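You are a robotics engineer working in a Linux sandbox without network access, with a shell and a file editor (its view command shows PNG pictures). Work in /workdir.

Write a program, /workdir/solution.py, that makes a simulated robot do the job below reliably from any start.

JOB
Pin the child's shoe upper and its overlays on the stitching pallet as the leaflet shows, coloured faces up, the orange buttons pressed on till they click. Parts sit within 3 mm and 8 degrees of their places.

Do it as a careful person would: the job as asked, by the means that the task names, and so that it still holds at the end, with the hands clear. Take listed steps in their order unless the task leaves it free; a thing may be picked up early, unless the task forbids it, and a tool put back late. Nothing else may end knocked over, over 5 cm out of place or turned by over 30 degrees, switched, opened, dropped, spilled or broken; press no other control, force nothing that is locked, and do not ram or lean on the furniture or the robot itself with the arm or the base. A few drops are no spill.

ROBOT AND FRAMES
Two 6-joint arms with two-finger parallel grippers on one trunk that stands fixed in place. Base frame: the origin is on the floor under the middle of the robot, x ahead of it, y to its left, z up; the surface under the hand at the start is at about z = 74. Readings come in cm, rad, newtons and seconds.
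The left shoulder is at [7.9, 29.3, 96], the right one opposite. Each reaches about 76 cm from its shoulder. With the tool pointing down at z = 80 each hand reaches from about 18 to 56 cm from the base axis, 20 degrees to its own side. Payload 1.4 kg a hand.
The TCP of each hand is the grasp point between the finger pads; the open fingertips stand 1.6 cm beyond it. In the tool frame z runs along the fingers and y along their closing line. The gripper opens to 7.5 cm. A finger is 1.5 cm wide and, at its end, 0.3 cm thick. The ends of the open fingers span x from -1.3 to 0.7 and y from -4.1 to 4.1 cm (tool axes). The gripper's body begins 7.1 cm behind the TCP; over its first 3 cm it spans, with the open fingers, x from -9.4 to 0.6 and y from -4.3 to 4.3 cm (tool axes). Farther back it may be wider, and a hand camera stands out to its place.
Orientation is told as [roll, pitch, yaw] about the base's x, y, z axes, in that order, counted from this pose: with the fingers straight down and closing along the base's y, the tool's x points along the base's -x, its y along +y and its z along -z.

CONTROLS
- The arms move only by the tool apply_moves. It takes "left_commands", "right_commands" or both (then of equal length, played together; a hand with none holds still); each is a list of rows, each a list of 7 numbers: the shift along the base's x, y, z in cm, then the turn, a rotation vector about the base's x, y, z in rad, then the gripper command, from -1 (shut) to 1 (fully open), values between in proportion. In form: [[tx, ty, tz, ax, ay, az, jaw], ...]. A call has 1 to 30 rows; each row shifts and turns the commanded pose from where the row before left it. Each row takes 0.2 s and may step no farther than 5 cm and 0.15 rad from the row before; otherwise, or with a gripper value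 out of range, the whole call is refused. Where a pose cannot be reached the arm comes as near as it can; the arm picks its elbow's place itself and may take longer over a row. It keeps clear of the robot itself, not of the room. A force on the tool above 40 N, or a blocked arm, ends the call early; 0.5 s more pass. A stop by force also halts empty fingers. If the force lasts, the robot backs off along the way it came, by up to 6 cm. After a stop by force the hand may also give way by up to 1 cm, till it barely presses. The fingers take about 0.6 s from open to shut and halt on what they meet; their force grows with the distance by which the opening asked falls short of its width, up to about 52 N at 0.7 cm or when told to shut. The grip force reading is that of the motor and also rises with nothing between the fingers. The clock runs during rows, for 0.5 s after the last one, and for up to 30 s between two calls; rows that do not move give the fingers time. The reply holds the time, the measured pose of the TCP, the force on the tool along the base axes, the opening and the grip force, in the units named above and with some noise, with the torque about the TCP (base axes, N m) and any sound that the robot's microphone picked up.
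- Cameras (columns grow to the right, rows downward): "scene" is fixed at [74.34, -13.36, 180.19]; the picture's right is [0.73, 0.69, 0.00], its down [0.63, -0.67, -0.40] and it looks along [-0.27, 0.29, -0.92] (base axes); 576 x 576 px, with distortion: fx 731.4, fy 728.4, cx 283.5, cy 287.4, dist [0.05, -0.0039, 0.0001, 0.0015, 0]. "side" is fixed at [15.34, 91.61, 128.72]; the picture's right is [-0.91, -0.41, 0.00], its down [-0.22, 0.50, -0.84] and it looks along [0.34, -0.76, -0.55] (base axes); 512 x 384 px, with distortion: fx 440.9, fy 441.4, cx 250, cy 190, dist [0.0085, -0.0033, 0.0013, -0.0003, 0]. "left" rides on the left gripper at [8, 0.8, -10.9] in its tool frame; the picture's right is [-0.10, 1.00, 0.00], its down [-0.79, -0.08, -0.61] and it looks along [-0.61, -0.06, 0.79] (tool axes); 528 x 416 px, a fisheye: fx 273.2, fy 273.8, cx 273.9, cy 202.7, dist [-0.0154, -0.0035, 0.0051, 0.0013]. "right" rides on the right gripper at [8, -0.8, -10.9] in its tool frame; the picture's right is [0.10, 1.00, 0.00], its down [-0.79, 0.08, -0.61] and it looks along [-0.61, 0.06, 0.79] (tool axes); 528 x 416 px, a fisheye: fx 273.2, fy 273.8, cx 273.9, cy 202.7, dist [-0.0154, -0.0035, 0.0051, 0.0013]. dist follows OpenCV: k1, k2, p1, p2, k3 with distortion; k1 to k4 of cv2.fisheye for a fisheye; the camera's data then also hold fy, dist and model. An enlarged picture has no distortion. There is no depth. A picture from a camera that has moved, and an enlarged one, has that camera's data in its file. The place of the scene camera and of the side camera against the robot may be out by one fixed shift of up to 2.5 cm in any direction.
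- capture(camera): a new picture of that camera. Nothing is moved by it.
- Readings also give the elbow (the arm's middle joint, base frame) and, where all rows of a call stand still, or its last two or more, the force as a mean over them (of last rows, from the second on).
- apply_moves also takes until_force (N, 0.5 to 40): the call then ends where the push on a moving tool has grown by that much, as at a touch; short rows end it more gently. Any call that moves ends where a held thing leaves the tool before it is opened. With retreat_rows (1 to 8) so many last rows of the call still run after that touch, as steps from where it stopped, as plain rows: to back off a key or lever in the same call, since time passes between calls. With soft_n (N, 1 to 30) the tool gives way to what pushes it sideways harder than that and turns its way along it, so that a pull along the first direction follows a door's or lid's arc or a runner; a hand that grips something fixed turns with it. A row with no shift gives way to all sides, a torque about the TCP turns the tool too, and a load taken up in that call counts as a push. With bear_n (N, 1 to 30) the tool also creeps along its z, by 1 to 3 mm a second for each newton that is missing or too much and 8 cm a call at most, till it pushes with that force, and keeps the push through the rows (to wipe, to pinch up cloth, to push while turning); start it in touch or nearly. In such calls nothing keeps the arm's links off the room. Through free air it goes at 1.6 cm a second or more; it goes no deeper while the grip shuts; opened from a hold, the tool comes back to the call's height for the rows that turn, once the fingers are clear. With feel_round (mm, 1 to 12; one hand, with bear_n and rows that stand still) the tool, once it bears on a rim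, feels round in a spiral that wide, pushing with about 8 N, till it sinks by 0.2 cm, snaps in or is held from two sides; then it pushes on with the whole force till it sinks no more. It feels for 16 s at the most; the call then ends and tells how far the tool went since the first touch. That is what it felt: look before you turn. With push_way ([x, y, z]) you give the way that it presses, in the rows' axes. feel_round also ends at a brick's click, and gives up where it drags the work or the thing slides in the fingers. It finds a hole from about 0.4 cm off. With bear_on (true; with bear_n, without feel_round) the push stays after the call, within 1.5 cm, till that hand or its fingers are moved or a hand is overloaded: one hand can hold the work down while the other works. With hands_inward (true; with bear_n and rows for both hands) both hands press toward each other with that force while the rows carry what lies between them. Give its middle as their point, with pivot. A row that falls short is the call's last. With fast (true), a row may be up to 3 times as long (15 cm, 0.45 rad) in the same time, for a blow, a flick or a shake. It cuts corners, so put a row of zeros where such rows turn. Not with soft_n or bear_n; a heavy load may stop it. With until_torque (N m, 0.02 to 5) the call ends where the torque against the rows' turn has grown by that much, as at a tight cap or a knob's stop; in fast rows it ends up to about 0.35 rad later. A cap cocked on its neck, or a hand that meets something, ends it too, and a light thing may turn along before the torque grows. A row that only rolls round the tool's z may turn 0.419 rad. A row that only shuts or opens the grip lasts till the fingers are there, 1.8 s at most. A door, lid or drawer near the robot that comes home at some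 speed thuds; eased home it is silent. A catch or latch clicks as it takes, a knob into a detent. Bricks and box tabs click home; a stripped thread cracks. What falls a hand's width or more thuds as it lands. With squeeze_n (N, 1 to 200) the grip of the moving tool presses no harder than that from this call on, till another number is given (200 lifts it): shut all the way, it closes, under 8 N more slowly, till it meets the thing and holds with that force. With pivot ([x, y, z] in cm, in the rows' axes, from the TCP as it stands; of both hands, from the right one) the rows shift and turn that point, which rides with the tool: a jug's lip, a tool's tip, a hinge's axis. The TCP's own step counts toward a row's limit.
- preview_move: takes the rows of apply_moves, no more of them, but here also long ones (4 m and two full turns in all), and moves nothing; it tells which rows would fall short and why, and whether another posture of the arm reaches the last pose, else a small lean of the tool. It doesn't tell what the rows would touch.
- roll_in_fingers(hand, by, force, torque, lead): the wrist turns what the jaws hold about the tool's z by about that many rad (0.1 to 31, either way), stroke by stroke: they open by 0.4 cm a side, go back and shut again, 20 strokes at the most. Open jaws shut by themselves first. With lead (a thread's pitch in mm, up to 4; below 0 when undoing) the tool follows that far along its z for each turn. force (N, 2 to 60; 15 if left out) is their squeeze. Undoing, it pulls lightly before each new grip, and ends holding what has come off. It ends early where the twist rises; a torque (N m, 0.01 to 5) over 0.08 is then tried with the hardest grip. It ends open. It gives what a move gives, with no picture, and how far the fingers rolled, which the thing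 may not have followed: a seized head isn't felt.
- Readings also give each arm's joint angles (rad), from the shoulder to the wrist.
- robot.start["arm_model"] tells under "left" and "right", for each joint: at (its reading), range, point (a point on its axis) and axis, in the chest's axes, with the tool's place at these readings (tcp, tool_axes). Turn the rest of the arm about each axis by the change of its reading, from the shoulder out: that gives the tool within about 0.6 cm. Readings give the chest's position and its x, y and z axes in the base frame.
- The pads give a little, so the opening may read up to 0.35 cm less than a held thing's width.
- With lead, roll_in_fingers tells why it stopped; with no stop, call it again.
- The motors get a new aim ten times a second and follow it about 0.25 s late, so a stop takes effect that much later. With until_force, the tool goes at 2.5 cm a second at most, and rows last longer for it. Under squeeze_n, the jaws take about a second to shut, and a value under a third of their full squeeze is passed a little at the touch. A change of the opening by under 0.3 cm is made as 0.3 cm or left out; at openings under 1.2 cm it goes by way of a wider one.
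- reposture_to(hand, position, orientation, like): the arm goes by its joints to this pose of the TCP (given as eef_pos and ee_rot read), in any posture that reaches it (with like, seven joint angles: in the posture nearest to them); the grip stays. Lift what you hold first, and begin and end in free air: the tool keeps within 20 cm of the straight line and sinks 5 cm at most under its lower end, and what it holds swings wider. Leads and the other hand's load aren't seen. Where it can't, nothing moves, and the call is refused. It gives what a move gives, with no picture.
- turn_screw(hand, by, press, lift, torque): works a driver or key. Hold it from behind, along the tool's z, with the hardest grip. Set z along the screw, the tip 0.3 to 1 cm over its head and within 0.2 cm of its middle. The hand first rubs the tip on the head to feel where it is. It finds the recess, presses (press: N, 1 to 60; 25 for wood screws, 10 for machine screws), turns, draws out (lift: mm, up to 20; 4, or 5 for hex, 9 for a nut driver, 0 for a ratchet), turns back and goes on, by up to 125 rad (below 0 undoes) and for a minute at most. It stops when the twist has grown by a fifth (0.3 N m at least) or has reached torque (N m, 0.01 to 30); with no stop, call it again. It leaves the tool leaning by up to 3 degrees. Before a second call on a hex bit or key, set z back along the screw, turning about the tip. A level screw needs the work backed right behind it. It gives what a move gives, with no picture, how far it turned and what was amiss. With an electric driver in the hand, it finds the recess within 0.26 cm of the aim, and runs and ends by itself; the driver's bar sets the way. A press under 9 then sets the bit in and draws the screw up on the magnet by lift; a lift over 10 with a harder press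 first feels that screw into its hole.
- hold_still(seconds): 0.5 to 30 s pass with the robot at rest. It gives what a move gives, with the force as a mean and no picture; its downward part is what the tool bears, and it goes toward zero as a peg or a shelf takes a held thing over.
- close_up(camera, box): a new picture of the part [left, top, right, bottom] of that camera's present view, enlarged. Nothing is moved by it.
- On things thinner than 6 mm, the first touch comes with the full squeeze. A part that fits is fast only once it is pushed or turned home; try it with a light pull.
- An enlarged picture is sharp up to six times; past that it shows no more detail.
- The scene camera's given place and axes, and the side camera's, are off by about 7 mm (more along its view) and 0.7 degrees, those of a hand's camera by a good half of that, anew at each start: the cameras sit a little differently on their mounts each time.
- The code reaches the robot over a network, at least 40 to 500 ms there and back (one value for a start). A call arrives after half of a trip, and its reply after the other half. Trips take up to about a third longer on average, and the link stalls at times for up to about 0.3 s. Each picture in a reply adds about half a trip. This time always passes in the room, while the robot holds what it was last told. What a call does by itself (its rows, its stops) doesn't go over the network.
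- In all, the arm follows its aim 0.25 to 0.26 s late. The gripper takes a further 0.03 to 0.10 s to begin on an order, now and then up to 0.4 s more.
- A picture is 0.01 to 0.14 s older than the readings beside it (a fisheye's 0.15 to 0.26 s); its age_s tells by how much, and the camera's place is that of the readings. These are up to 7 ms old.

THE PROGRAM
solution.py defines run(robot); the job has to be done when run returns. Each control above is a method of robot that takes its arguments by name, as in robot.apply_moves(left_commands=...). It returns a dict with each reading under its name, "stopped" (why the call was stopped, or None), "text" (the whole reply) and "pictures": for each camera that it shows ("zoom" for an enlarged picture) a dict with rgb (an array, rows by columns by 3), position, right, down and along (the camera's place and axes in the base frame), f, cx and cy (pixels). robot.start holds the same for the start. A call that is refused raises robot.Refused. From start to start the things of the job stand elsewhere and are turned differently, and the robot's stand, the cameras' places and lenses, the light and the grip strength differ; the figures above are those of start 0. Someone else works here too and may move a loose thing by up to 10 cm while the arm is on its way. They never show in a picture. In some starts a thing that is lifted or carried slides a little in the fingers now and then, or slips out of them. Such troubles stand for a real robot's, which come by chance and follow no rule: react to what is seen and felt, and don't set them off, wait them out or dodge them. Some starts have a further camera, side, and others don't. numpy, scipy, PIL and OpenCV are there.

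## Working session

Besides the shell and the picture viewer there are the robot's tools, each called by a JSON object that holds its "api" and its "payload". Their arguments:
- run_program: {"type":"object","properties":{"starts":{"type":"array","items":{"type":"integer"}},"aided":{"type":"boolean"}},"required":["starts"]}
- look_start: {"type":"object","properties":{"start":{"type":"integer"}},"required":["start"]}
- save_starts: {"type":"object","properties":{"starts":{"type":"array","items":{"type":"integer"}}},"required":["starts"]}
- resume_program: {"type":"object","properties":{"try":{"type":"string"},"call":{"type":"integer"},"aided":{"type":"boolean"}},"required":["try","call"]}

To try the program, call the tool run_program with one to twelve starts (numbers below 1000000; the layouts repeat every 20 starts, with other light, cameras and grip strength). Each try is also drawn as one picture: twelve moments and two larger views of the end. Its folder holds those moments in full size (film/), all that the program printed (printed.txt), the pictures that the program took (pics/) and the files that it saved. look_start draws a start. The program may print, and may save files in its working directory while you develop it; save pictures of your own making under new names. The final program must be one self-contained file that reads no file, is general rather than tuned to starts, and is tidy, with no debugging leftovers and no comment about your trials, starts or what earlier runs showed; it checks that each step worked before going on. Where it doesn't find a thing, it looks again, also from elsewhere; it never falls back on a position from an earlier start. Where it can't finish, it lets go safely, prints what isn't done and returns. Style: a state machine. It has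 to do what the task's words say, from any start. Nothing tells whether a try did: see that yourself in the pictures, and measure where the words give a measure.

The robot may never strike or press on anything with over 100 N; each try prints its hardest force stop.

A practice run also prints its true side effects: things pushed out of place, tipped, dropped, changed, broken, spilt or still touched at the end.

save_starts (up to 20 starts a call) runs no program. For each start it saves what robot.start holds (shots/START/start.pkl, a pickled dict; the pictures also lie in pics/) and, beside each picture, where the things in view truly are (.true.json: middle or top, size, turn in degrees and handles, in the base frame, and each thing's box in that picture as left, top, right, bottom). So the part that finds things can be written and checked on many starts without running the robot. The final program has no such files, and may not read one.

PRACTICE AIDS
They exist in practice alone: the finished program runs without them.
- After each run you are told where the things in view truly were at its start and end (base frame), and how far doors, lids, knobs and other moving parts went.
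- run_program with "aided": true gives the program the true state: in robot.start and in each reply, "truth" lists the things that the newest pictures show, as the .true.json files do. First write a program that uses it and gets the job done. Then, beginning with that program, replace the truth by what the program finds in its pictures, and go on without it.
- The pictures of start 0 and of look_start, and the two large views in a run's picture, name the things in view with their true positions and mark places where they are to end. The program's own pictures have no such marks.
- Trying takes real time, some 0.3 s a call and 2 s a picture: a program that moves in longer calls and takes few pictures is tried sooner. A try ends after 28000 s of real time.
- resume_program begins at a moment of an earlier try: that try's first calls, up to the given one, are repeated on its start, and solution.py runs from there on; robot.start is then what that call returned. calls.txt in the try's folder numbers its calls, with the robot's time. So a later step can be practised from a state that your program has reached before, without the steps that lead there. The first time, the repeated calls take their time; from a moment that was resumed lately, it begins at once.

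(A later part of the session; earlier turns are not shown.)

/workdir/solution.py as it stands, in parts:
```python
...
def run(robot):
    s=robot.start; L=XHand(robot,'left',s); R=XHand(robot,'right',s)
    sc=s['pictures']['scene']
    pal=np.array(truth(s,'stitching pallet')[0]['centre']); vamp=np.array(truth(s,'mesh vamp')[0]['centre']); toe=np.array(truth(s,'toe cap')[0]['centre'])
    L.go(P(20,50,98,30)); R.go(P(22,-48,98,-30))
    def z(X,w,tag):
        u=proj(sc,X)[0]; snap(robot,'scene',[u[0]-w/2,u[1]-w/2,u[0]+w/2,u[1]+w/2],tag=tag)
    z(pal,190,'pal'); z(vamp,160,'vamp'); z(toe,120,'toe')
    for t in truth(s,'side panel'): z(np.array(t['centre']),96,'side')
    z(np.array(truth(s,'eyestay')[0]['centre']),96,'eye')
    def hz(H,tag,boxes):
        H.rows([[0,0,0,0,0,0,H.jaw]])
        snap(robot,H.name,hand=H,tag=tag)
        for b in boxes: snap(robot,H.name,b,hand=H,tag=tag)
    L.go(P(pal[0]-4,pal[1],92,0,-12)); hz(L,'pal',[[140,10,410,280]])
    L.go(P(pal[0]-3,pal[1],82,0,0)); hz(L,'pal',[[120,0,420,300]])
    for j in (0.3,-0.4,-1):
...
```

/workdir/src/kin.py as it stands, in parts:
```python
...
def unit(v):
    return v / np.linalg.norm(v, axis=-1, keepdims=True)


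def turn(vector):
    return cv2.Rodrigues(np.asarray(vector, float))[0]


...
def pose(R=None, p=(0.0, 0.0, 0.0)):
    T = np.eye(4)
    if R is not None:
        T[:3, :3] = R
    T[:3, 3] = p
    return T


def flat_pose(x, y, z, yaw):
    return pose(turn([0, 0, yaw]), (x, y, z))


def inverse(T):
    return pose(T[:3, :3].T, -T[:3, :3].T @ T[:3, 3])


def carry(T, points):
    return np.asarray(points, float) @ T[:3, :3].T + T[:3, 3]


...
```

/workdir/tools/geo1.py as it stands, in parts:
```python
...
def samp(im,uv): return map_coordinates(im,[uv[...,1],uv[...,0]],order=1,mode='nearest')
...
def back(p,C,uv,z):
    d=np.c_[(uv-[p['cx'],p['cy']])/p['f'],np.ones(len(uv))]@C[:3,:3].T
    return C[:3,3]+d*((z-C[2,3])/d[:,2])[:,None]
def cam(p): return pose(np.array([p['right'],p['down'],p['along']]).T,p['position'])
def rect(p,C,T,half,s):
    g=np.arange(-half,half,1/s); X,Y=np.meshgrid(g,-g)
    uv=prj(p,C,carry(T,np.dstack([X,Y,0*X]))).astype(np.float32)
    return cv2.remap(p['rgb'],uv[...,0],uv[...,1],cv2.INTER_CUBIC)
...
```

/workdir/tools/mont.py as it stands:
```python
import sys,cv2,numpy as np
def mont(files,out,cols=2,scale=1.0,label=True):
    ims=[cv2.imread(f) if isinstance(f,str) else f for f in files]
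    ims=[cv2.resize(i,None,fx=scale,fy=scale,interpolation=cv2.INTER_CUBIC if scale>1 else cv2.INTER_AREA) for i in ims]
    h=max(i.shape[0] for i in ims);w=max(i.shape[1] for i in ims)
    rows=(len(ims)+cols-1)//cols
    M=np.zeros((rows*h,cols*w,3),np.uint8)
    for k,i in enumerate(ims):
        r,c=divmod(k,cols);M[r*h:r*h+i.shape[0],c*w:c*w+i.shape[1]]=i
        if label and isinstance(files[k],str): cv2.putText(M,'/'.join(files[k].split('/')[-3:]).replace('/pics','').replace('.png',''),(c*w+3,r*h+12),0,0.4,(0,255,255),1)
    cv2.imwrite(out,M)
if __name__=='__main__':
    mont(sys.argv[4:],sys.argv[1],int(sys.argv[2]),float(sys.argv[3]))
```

View /tmp/a.png

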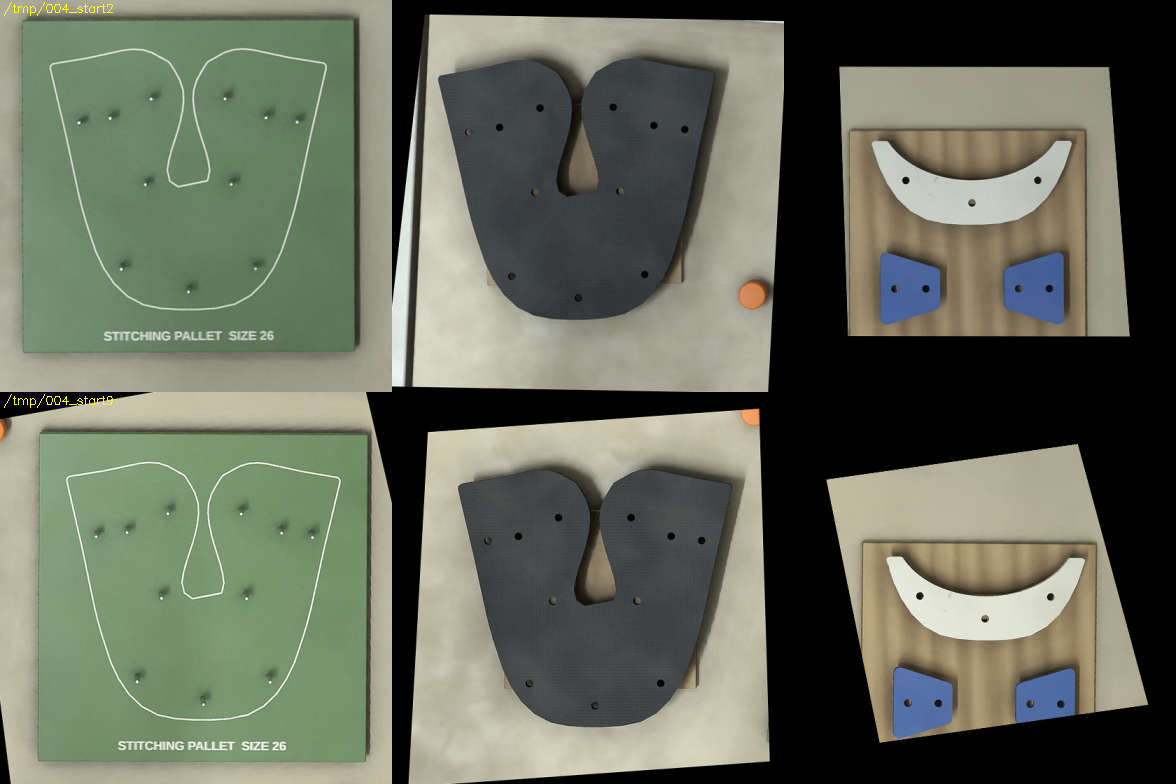

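```bash
cd /workdir; cat > tools/geo2.py <<'E'
from geo1 import *
from scipy.ndimage import gaussian_filter, label, center_of_mass
import pickle
def contour_sub(sig,level,pick=None):
    s=4; big=cv2.resize(sig.astype(np.float32),None,fx=s,fy=s,interpolation=cv2.INTER_CUBIC)
    cs,h=cv2.findContours((big>level).astype(np.uint8),cv2.RETR_LIST,cv2.CHAIN_APPROX_NONE)
    return [(c[:,0].astype(float)+.5)/s-.5 for c in cs]
out={}
for run,pal,vamp,toe in (('004_start2',(46.5,16.4,-84),(51.5,44.7,-87),(61.8,-8.1,-88)),('004_start9',(44,6,-89),(41.2,31,-83),(49.4,-19.1,-87))):
    L=pickle.load(open(f'runs/{run}/log.pkl','rb'))
    p=L[0]; C=cam(p); T=flat_pose(pal[0],pal[1],75,np.radians(pal[2]))
    im=p['rgb'].astype(float); g=im[...,1]-(im[...,0]+im[...,2])/2
    gn=g/(im.sum(2)+20)
    cs=contour_sub(gaussian_filter(gn,0.6),0.5*(np.median(gn[250:330,200:260])+np.median(gn[:30,:])))
    c=max(cs,key=lambda c:cv2.contourArea(c.astype(np.float32)))
    # camera correction: the square outline, low rim where the side face shows
    def corr(x): 
        M=pose(turn(x[:3]),x[3:6]); return T@M@inverse(T)@C
    def res(x,th=1.0):
        Cc=corr(x); r=[]
        a=carry(inverse(T),back(p,Cc,c,75)); b=carry(inverse(T),back(p,Cc,c,75-th)); cc=carry(inverse(T),Cc[:3,3])
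        ax=np.argmax(abs(a[:,:2]-0),1); i=np.arange(len(a)); sg=np.sign(a[i,ax]); near=cc[ax]*sg>11.8
        v=np.where(near,b[i,ax],a[i,ax])*sg-11.8
        return np.r_[v/0.05/10,x[:2]/0.012]
    x=least_squares(res,np.zeros(6),loss='soft_l1',f_scale=0.1).x
    Cc=corr(x); print(run,'corr',x,np.std(res(x))*.5, 'cam',carry(inverse(T),Cc[:3,3]))
    s=40; R=rect(p,Cc,T,12.5,s).astype(float); w=R[...,0]+R[...,2]; w=w-cv2.medianBlur(np.uint8(w/2),21)*2.0
    lab,n=label(w>50); sizes=np.bincount(lab.ravel()); sizes[0]=0
    cand=[k for k in np.argsort(-sizes)[:4]]
    k=[k for k in cand if np.ptp(np.where(lab==k)[1])<22*s][0]
    m=cv2.dilate((lab==k).astype(np.uint8),np.ones((3,3)))
    cs,_=cv2.findContours(m,cv2.RETR_EXTERNAL,cv2.CHAIN_APPROX_NONE); c0=cs[0][:,0].astype(float)
    from scipy.ndimage import gaussian_filter1d as gf
    c1=gf(c0,4,axis=0,mode='wrap'); t=unit(np.roll(c1,-1,0)-np.roll(c1,1,0)); nn=np.c_[t[:,1],-t[:,0]]
    ts=np.arange(-9,9.01,.5); pr=np.maximum(samp(w,c1[:,None]+nn[:,None]*ts[None,:,None])-15,0)
    line=c1+nn*((pr*ts).sum(1)/pr.sum(1))[:,None]
    line=np.c_[line[:,0]/s-12.5,12.5-line[:,1]/s]
    print('line bbox',line.min(0),line.max(0))
    o={'line':line}
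    D=Cc@inverse(C)
    def shape(p,T,sigf,zoff=0):
        Cc=D@cam(p); im=p['rgb'].astype(float); sig,level=sigf(im)
        return [carry(inverse(T),back(p,Cc,c,T[2,3]))[:,:2] for c in contour_sub(gaussian_filter(sig,0.5),level)]
    Tv=flat_pose(vamp[0],vamp[1],76.1,np.radians(vamp[2]))
    p=L[1]; im=p['rgb'].astype(float).sum(2)/3
    Rv=rect(p,D@cam(p),Tv,12.5,s); o['vampimg']=Rv
    Tt=flat_pose(toe[0],toe[1],75.8,np.radians(toe[2]))
    o['toe']=shape(L[2],Tt,lambda im:(im[...,2],0.5*(np.percentile(im[...,2],99)+np.percentile(im[...,2],25))))
    o['side']=shape(L[3],Tt,lambda im:((im[...,2]-im[...,0]),0.5*(np.percentile(im[...,2]-im[...,0],98)-25)))
    o['eye']=shape(L[5],Tt,lambda im:((im[...,0]-im[...,1]),0.5*(np.percentile(im[...,0]-im[...,1],98)+10)))
    for k in('toe','side','eye'):
        for c in o[k]:
            A=abs(cv2.contourArea(c.astype(np.float32)*100))/1e4
            if 0.1<A<60 and (A>3 or np.ptp(c,axis=0).max()<1.0):
                print(k,'area %.2f'%A,'mid',(c.min(0)+c.max(0))/2,'size',np.ptp(c,axis=0),'d %.3f'%(2*np.sqrt(A/np.pi)))
    v=Rv.astype(float).sum(2); bg=cv2.medianBlur(np.uint8(v/3),61)*3.0
    dv=np.abs(Rv.astype(float)-cv2.medianBlur(Rv,61)).sum(2)
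    holes=[]
    for h in [(0,-7.0),(-4.8,-5.5),(4.8,-5.5),(-3.05,.6),(3.05,.6),(-2.6,6.5),(2.6,6.5),(-5.5,5.2),(5.5,5.2),(-7.7,4.9),(7.7,4.9)]:
        best=None
        th=np.linspace(0,2*np.pi,48,endpoint=False); cir=np.c_[np.cos(th),np.sin(th)]
        from scipy.optimize import minimize
        gx,gy=[np.stack([cv2.Sobel(gaussian_filter(Rv[...,c].astype(float),1),cv2.CV_64F,a,1-a) for c in range(3)],-1) for a in (1,0)]
        G=np.sqrt((gx**2+gy**2).sum(2))
        f=lambda x:-np.sqrt(samp(G,np.array([(x[0]+12.5)*s,(12.5-x[1])*s])+cir*x[2]*s)).mean()
        g0=min(((h[0]+a,h[1]+b,.26) for a in np.arange(-.7,.7,.07) for b in np.arange(-.7,.7,.07)),key=f)
        holes.append(minimize(f,g0,method='Nelder-Mead',options=dict(initial_simplex=np.array(g0)+np.r_[np.zeros((1,3)),np.eye(3)*.03])).x)
    holes=np.array(holes); mid=(holes[1::2,:2]+holes[2::2,:2])/2; half=np.linalg.norm(holes[1::2,:2]-holes[2::2,:2],axis=1)/2
    print('holes half',half,'y from toe',np.linalg.norm(mid-holes[0,:2],axis=1),'r',holes[:,2].mean())
    o['holes']=holes
    out[run]=o
pickle.dump(out,open('/tmp/geo.pkl','wb'))
E
cd /workdir; PYTHONPATH=tools python3 tools/geo2.py
```

```text
Traceback (most recent call last):
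  File "/workdir/tools/geo2.py", line 1, in <module>
    from geo1 import *
  File "/workdir/tools/geo1.py", line 2, in <module>
    from kin import *
  File "/workdir/src/kin.py", line 3, in <module>
    import cv2
ModuleNotFoundError: No module named 'cv2'
```

```bash
cd /workdir; echo $PYTHONPATH; python3 tools/geo2.py
```

```text
004_start2 corr [-0.008 -0.006 -0.002  0.503 -0.82  -0.656] 0.01244850439867958 cam [  1.771  16.968 106.872]
line bbox [-9.82  -8.763] [9.743 9.753]
toe area 0.11 mid [-8.907  6.644] size [0.8   0.472] d 0.373
toe area 0.12 mid [-7.892  5.818] size [0.763 0.644] d 0.394
toe area 7.78 mid [-7.413  6.087] size [4.238 4.227] d 3.148
toe area 0.25 mid [4.541 0.306] size [0.564 0.57 ] d 0.562
toe area 0.24 mid [-4.847  0.314] size [0.553 0.57 ] d 0.554
toe area 0.24 mid [-0.145 -1.289] size [0.558 0.566] d 0.556
toe area 42.86 mid [-0.16   0.139] size [14.199  5.948] d 7.387
toe area 0.30 mid [ 5.369 -7.397] size [0.629 0.625] d 0.622
toe area 0.31 mid [ 3.172 -7.392] size [0.632 0.634] d 0.625
toe area 0.29 mid [-3.43  -7.388] size [0.631 0.608] d 0.609
toe area 0.30 mid [-5.622 -7.388] size [0.616 0.625] d 0.621
toe area 16.34 mid [ 4.264 -7.392] size [4.156 4.982] d 4.561
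toe area 16.46 mid [-4.527 -7.382] size [4.152 5.022] d 4.578
side area 0.21 mid [ 3.16  -7.393] size [0.508 0.529] d 0.516
side area 0.20 mid [-3.436 -7.388] size [0.499 0.515] d 0.505
side area 0.22 mid [-5.629 -7.386] size [0.515 0.529] d 0.524
side area 6.62 mid [ 3.168 -7.427] size [2.095 4.004] d 2.902
side area 17.17 mid [-4.534 -7.385] size [4.243 5.099] d 4.676
eye area 0.63 mid [ -0.113 -13.101] size [0.898 0.896] d 0.898
eye area 0.64 mid [  1.39 -13.1 ] size [0.909 0.91 ] d 0.905
eye area 0.65 mid [  2.889 -13.103] size [0.914 0.917] d 0.908
eye area 0.63 mid [ -1.617 -13.098] size [0.901 0.903] d 0.899
eye area 0.64 mid [ -3.116 -13.099] size [0.909 0.903] d 0.904
eye area 14.63 mid [ -0.137 -13.093] size [8.252 1.837] d 4.316
eye area 0.65 mid [  2.905 -18.123] size [0.912 0.917] d 0.909
eye area 0.65 mid [  1.402 -18.127] size [0.917 0.91 ] d 0.908
eye area 0.64 mid [ -1.602 -18.124] size [0.905 0.903] d 0.902
eye area 0.64 mid [ -0.1   -18.127] size [0.911 0.91 ] d 0.905
eye area 0.64 mid [ -3.106 -18.121] size [0.906 0.91 ] d 0.905
eye area 14.69 mid [ -0.124 -18.111] size [8.259 1.855] d 4.325
holes half [4.7   3.052 2.587 5.352 7.709] y from toe [ 1.6    7.556 13.498 12.379 11.853] r 0.2340789810631868
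004_start9 corr [-0.024 -0.001  0.004 -0.496  0.861  0.402] 0.019259403104300694 cam [-5.385 24.799 94.326]
line bbox [-9.779 -8.756] [9.77  9.811]
toe area 0.25 mid [-4.712  0.358] size [0.57 0.58] d 0.564
toe area 0.26 mid [4.662 0.322] size [0.581 0.588] d 0.571
toe area 0.25 mid [-0.019 -1.268] size [0.573 0.577] d 0.565
toe area 42.90 mid [-0.04   0.182] size [14.203  6.011] d 7.391
toe area 0.30 mid [-5.505 -7.37 ] size [0.622 0.64 ] d 0.620
toe area 0.30 mid [-3.309 -7.384] size [0.621 0.63 ] d 0.615
toe area 0.32 mid [ 3.281 -7.394] size [0.645 0.654] d 0.638
toe area 0.31 mid [ 5.483 -7.415] size [0.635 0.639] d 0.627
toe area 16.53 mid [-4.415 -7.361] size [4.16  5.057] d 4.588
toe area 12.03 mid [ 4.371 -6.806] size [4.145 3.781] d 3.913
side area 0.21 mid [-5.525 -7.36 ] size [0.513 0.539] d 0.522
side area 0.20 mid [-3.333 -7.371] size [0.499 0.524] d 0.507
side area 17.35 mid [-4.432 -7.359] size [4.249 5.15 ] d 4.700
side area 3.44 mid [ 3.022 -7.513] size [1.617 3.539] d 2.093
eye area 0.63 mid [ -3.006 -13.129] size [0.901 0.909] d 0.897
eye area 0.63 mid [ -1.504 -13.13 ] size [0.897 0.906] d 0.895
eye area 0.63 mid [ -0.004 -13.136] size [0.896 0.903] d 0.893
eye area 0.63 mid [  1.499 -13.142] size [0.903 0.913] d 0.899
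eye area 0.64 mid [  2.999 -13.147] size [0.906 0.918] d 0.905
eye area 14.87 mid [ -0.038 -13.116] size [8.272 1.884] d 4.351
eye area 0.63 mid [ -3.002 -18.179] size [0.901 0.911] d 0.899
eye area 0.63 mid [ -1.5   -18.183] size [0.897 0.908] d 0.895
eye area 0.64 mid [  0.005 -18.188] size [0.904 0.916] d 0.901
eye area 0.64 mid [  1.504 -18.19 ] size [0.906 0.921] d 0.902
eye area 0.64 mid [  3.011 -18.194] size [0.901 0.922] d 0.903
eye area 14.92 mid [ -0.032 -18.164] size [8.28  1.896] d 4.358
holes half [4.721 3.031 2.598 5.474 7.632] y from toe [ 1.618  7.606 13.591 12.246 11.954] r 0.2596263516741548
```

```bash
cd /workdir; cat > tools/geo3.py <<'E'
from geo1 import *
o=pickle.load(open('/tmp/geo.pkl','rb'))
def simp(c,eps):
    return cv2.approxPolyDP((c*1000).astype(np.int32)[:,None],eps*1000,True)[:,0]/1000
for run in o:
    l=o[run]['line']; l=l-[(l[:,0].min()+l[:,0].max())/2,0]
    print(run,'line',np.round(simp(l,0.02),2).tolist())
    for k,lo,hi in(('toe',40,46),('side',16,18),('eye',14,15.5)):
        c=[c for c in o[run][k] if lo<abs(cv2.contourArea(c.astype(np.float32)*100))/1e4<hi][0]
        hs=np.array([(h.min(0)+h.max(0))/2 for h in o[run][k] if len(h)>30 and np.ptp(h,axis=0).max()<1 and cv2.pointPolygonTest((c*100).astype(np.float32),tuple(h.mean(0)*100),False)>0])
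        hs=hs[np.argsort(hs[:,0])]; a=math.atan2(*(hs[-1]-hs[0])[::-1]); org=hs[1] if k=='toe' else hs.mean(0)
        c=(c-org)@turn([0,0,-a])[:2,:2].T
        print(k,np.round(simp(c,0.018),2).tolist())
E
python3 tools/geo3.py
```

```text
004_start2 line [[-9.66, 8.68], [-9.76, 8.55], [-9.77, 8.33], [-8.67, 3.57], [-7.92, 0.02], [-7.57, -1.53], [-7.27, -2.57], [-6.59, -4.64], [-6.0, -5.85], [-5.3, -6.89], [-4.45, -7.72], [-4.22, -7.88], [-3.16, -8.43], [-2.0, -8.66], [-0.69, -8.76], [0.61, -8.76], [1.9, -8.68], [3.28, -8.38], [4.43, -7.74], [5.3, -6.88], [5.98, -5.87], [6.55, -4.71], [6.95, -3.54], [7.53, -1.65], [7.81, -0.51], [8.68, 3.65], [9.76, 8.26], [9.78, 8.47], [9.73, 8.62], [9.6, 8.72], [7.22, 9.11], [4.65, 9.67], [3.86, 9.75], [3.23, 9.7], [2.6, 9.51], [1.42, 8.86], [1.31, 8.74], [1.02, 8.3], [0.58, 7.49], [0.38, 6.84], [0.34, 6.17], [0.41, 5.42], [0.58, 4.6], [1.4, 1.82], [1.5, 1.12], [1.37, 0.48], [1.25, 0.38], [-0.7, -0.01], [-0.81, 0.01], [-1.33, 0.41], [-1.51, 1.12], [-1.38, 1.92], [-1.2, 2.58], [-0.75, 3.98], [-0.46, 5.14], [-0.34, 6.1], [-0.37, 6.76], [-0.62, 7.59], [-0.97, 8.22], [-1.36, 8.8], [-2.59, 9.51], [-3.22, 9.7], [-3.91, 9.75], [-4.6, 9.68], [-7.14, 9.13], [-9.42, 8.76]]
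toe [[7.08, 4.16], [7.07, 4.25], [7.04, 4.31], [6.92, 4.39], [6.07, 4.39], [5.96, 4.35], [5.65, 3.93], [5.21, 3.47], [4.61, 2.97], [4.04, 2.6], [3.63, 2.39], [2.98, 2.11], [2.06, 1.83], [1.35, 1.69], [0.37, 1.6], [-0.22, 1.59], [-1.26, 1.68], [-2.01, 1.82], [-2.9, 2.08], [-3.75, 2.44], [-4.34, 2.78], [-4.94, 3.21], [-5.46, 3.7], [-5.77, 4.06], [-5.92, 4.27], [-6.03, 4.38], [-6.94, 4.4], [-7.08, 4.31], [-7.12, 4.22], [-7.1, 4.09], [-6.84, 3.26], [-6.79, 3.2], [-6.76, 3.03], [-6.67, 2.83], [-6.65, 2.69], [-6.53, 2.4], [-6.43, 2.25], [-6.28, 1.89], [-6.19, 1.74], [-6.06, 1.41], [-5.8, 1.08], [-5.71, 0.9], [-5.62, 0.8], [-5.3, 0.3], [-4.48, -0.45], [-4.45, -0.52], [-3.17, -1.2], [-2.01, -1.45], [-0.67, -1.54], [0.64, -1.54], [2.0, -1.45], [3.24, -1.18], [4.4, -0.54], [5.33, 0.38], [6.01, 1.4], [6.59, 2.63]]
side [[-2.01, -2.39], [-1.89, -2.5], [-1.77, -2.54], [-1.52, -2.53], [1.84, -1.48], [1.96, -1.4], [2.09, -1.18], [2.11, -0.87], [2.11, 1.07], [2.08, 1.25], [2.01, 1.36], [1.89, 1.46], [1.72, 1.53], [-1.54, 2.54], [-1.8, 2.54], [-1.99, 2.44], [-2.09, 2.29], [-2.12, 2.07], [-2.11, -1.94], [-2.09, -2.22]]
eye [[-4.14, -0.29], [-4.09, -0.5], [-3.94, -0.72], [-3.72, -0.86], [-3.5, -0.9], [3.53, -0.9], [3.72, -0.86], [3.86, -0.77], [4.05, -0.54], [4.1, -0.27], [4.09, 0.34], [4.04, 0.54], [3.91, 0.73], [3.74, 0.85], [3.52, 0.91], [-3.54, 0.92], [-3.73, 0.88], [-3.92, 0.77], [-4.09, 0.55], [-4.15, 0.24]]
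004_start9 line [[-9.65, 8.75], [-9.77, 8.58], [-9.77, 8.4], [-8.74, 3.94], [-7.82, -0.43], [-7.49, -1.78], [-7.22, -2.68], [-6.59, -4.59], [-6.05, -5.76], [-5.29, -6.88], [-4.28, -7.84], [-3.19, -8.41], [-1.94, -8.67], [-0.49, -8.76], [0.63, -8.75], [1.9, -8.67], [3.28, -8.38], [4.46, -7.71], [5.34, -6.83], [6.03, -5.78], [6.59, -4.62], [7.02, -3.32], [7.53, -1.63], [7.8, -0.53], [8.7, 3.77], [9.77, 8.41], [9.77, 8.56], [9.72, 8.67], [9.61, 8.76], [9.46, 8.81], [7.19, 9.17], [4.66, 9.72], [3.83, 9.81], [3.22, 9.76], [2.66, 9.58], [1.41, 8.91], [1.32, 8.82], [1.02, 8.35], [0.6, 7.59], [0.38, 6.88], [0.33, 6.2], [0.42, 5.44], [0.62, 4.5], [1.25, 2.48], [1.41, 1.84], [1.51, 1.14], [1.34, 0.46], [1.28, 0.42], [-0.71, 0.02], [-0.81, 0.06], [-1.34, 0.44], [-1.51, 1.17], [-1.41, 1.81], [-1.29, 2.3], [-0.71, 4.17], [-0.42, 5.36], [-0.33, 6.15], [-0.36, 6.77], [-0.61, 7.64], [-0.95, 8.25], [-1.32, 8.83], [-1.49, 8.96], [-2.55, 9.55], [-3.18, 9.76], [-3.85, 9.81], [-4.58, 9.74], [-7.15, 9.19], [-9.5, 8.81]]
toe [[7.06, 4.19], [7.03, 4.32], [6.9, 4.4], [6.39, 4.42], [5.99, 4.39], [5.88, 4.31], [5.66, 3.98], [5.38, 3.66], [5.07, 3.36], [4.66, 3.02], [4.32, 2.78], [3.8, 2.49], [3.3, 2.25], [2.84, 2.07], [1.76, 1.77], [0.85, 1.64], [-0.14, 1.6], [-0.95, 1.65], [-2.12, 1.85], [-2.83, 2.07], [-3.62, 2.39], [-4.32, 2.77], [-5.01, 3.27], [-5.5, 3.74], [-5.98, 4.36], [-6.04, 4.4], [-6.78, 4.43], [-6.94, 4.4], [-7.06, 4.36], [-7.14, 4.2], [-7.05, 3.91], [-6.98, 3.81], [-6.88, 3.38], [-6.68, 2.82], [-6.64, 2.76], [-6.57, 2.49], [-6.41, 2.24], [-6.36, 2.07], [-6.31, 2.0], [-6.05, 1.43], [-5.33, 0.37], [-4.39, -0.54], [-3.22, -1.18], [-1.95, -1.46], [-0.69, -1.55], [0.6, -1.55], [1.94, -1.46], [3.24, -1.18], [4.41, -0.53], [5.3, 0.35], [6.0, 1.42], [6.56, 2.62]]
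side [[-1.96, -2.45], [-1.77, -2.56], [-1.56, -2.56], [1.77, -1.52], [1.99, -1.4], [2.08, -1.27], [2.11, -1.12], [2.11, 1.13], [2.07, 1.27], [1.98, 1.39], [1.84, 1.49], [-1.58, 2.56], [-1.73, 2.57], [-1.9, 2.54], [-2.02, 2.46], [-2.11, 2.31], [-2.13, 2.16], [-2.12, -1.98], [-2.08, -2.26]]
eye [[4.1, -0.29], [4.1, 0.31], [4.02, 0.59], [3.9, 0.75], [3.76, 0.85], [3.45, 0.93], [-3.51, 0.94], [-3.78, 0.89], [-3.98, 0.78], [-4.11, 0.61], [-4.17, 0.37], [-4.16, -0.18], [-4.12, -0.44], [-3.96, -0.7], [-3.76, -0.85], [-3.46, -0.91], [3.45, -0.91], [3.73, -0.86], [3.91, -0.74], [4.05, -0.52]]
```

```bash
cd /workdir; cat > tools/colstat.py <<'E'
import json,glob,cv2,numpy as np
import collections
S=collections.defaultdict(list)
for f in glob.glob('shots/*/pics/*.true.json'):
    im=cv2.imread(f.replace('.true.json','.png'))[...,::-1].astype(float); H,W=im.shape[:2]
    for t in json.load(open(f))['things']:
        if 'box' not in t: continue
        l,tp,r,b=t['box']
        if l<0 or tp<0 or r>=W or b>=H: continue
        px=im[tp:b+1,l:r+1].reshape(-1,3); s=px.sum(1)+1e-6; R,G,B=(px/s[:,None]).T
        n=t['name']
        key={'stitching pallet':G-(R+B)/2,'clamp button':R-B,'eyestay':R-G,'side panel':B-R,'toe cap':px[:,2],'mesh vamp':-s}.get(n)
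        if key is None: continue
        q={'stitching pallet':(.6,.8),'clamp button':(.7,.9),'eyestay':(.88,.95),'side panel':(.75,.9),'toe cap':(.88,.95),'mesh vamp':(.65,.8)}[n]
        o=np.argsort(key); sel=o[int(q[0]*len(o)):int(q[1]*len(o))+1]
        S[n].append(np.median(px[sel],0))
        if n=='clamp button':
            ring=im[max(tp-6,0):b+7,max(l-6,0):r+7]; S['table'].append(np.median(np.r_[ring[0],ring[-1],ring[:,0],ring[:,-1]],0))
        if n=='eyestay':
            ring=im[max(tp-2,0):b+3,max(l-2,0):r+3]; S['wood'].append(np.median(np.r_[ring[0],ring[-1],ring[:,0],ring[:,-1]],0))
    if 'left' in f or 'right' in f: S['gripper'].append(np.median(im[385:405,240:300].reshape(-1,3),0))
np.set_printoptions(precision=2,suppress=True)
for n,v in S.items():
    v=np.array(v)+1; a=np.log(v[:,0]/v[:,1]); b=np.log(v[:,2]/v[:,1]); q=[2,10,50,90,98]
    print('%-17s'%n,len(v),'lum',np.percentile(v.mean(1),q).round(),'lnR/G',np.percentile(a,q),'lnB/G',np.percentile(b,q))
E
python3 tools/colstat.py;  python3 tools/mont.py /tmp/a.png 5 0.6 $(for i in 1 3 4 6 7 8 9 10 11 12 13 14 16 17 19; do echo shots/$i/pics/000_left.png; done)
```

```text
stitching pallet  71 lum [ 73.  87. 105. 129. 135.] lnR/G [-0.29 -0.24 -0.18 -0.14 -0.1 ] lnB/G [-0.41 -0.4  -0.35 -0.27 -0.19]
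toe cap           73 lum [142. 152. 184. 224. 234.] lnR/G [-0.05 -0.01  0.02  0.06  0.08] lnB/G [-0.15 -0.13 -0.09 -0.05 -0.03]
eyestay           154 lum [ 43.  53.  77. 103. 110.] lnR/G [0.49 0.57 0.64 0.7  0.74] lnB/G [-0.33 -0.21 -0.13 -0.07 -0.05]
wood              154 lum [ 54.  63.  85. 111. 132.] lnR/G [0.09 0.13 0.18 0.24 0.27] lnB/G [-0.39 -0.36 -0.3  -0.26 -0.2 ]
side panel        150 lum [ 61.  71.  89. 117. 125.] lnR/G [-0.34 -0.31 -0.25 -0.18 -0.16] lnB/G [0.27 0.33 0.39 0.44 0.46]
clamp button      203 lum [ 43.  63. 116. 156. 168.] lnR/G [0.43 0.46 0.56 0.65 0.69] lnB/G [-1.03 -0.93 -0.75 -0.54 -0.46]
table             203 lum [ 96. 110. 157. 195. 212.] lnR/G [-0.02  0.02  0.06  0.11  0.13] lnB/G [-0.25 -0.21 -0.17 -0.11 -0.1 ]
mesh vamp         64 lum [47. 52. 63. 76. 82.] lnR/G [-0.11 -0.07 -0.02  0.03  0.05] lnB/G [-0.09 -0.07 -0.02  0.04  0.05]
gripper           40 lum [29. 32. 40. 50. 60.] lnR/G [-0.08 -0.05  0.    0.06  0.08] lnB/G [-0.11 -0.1  -0.05  0.    0.03]
```

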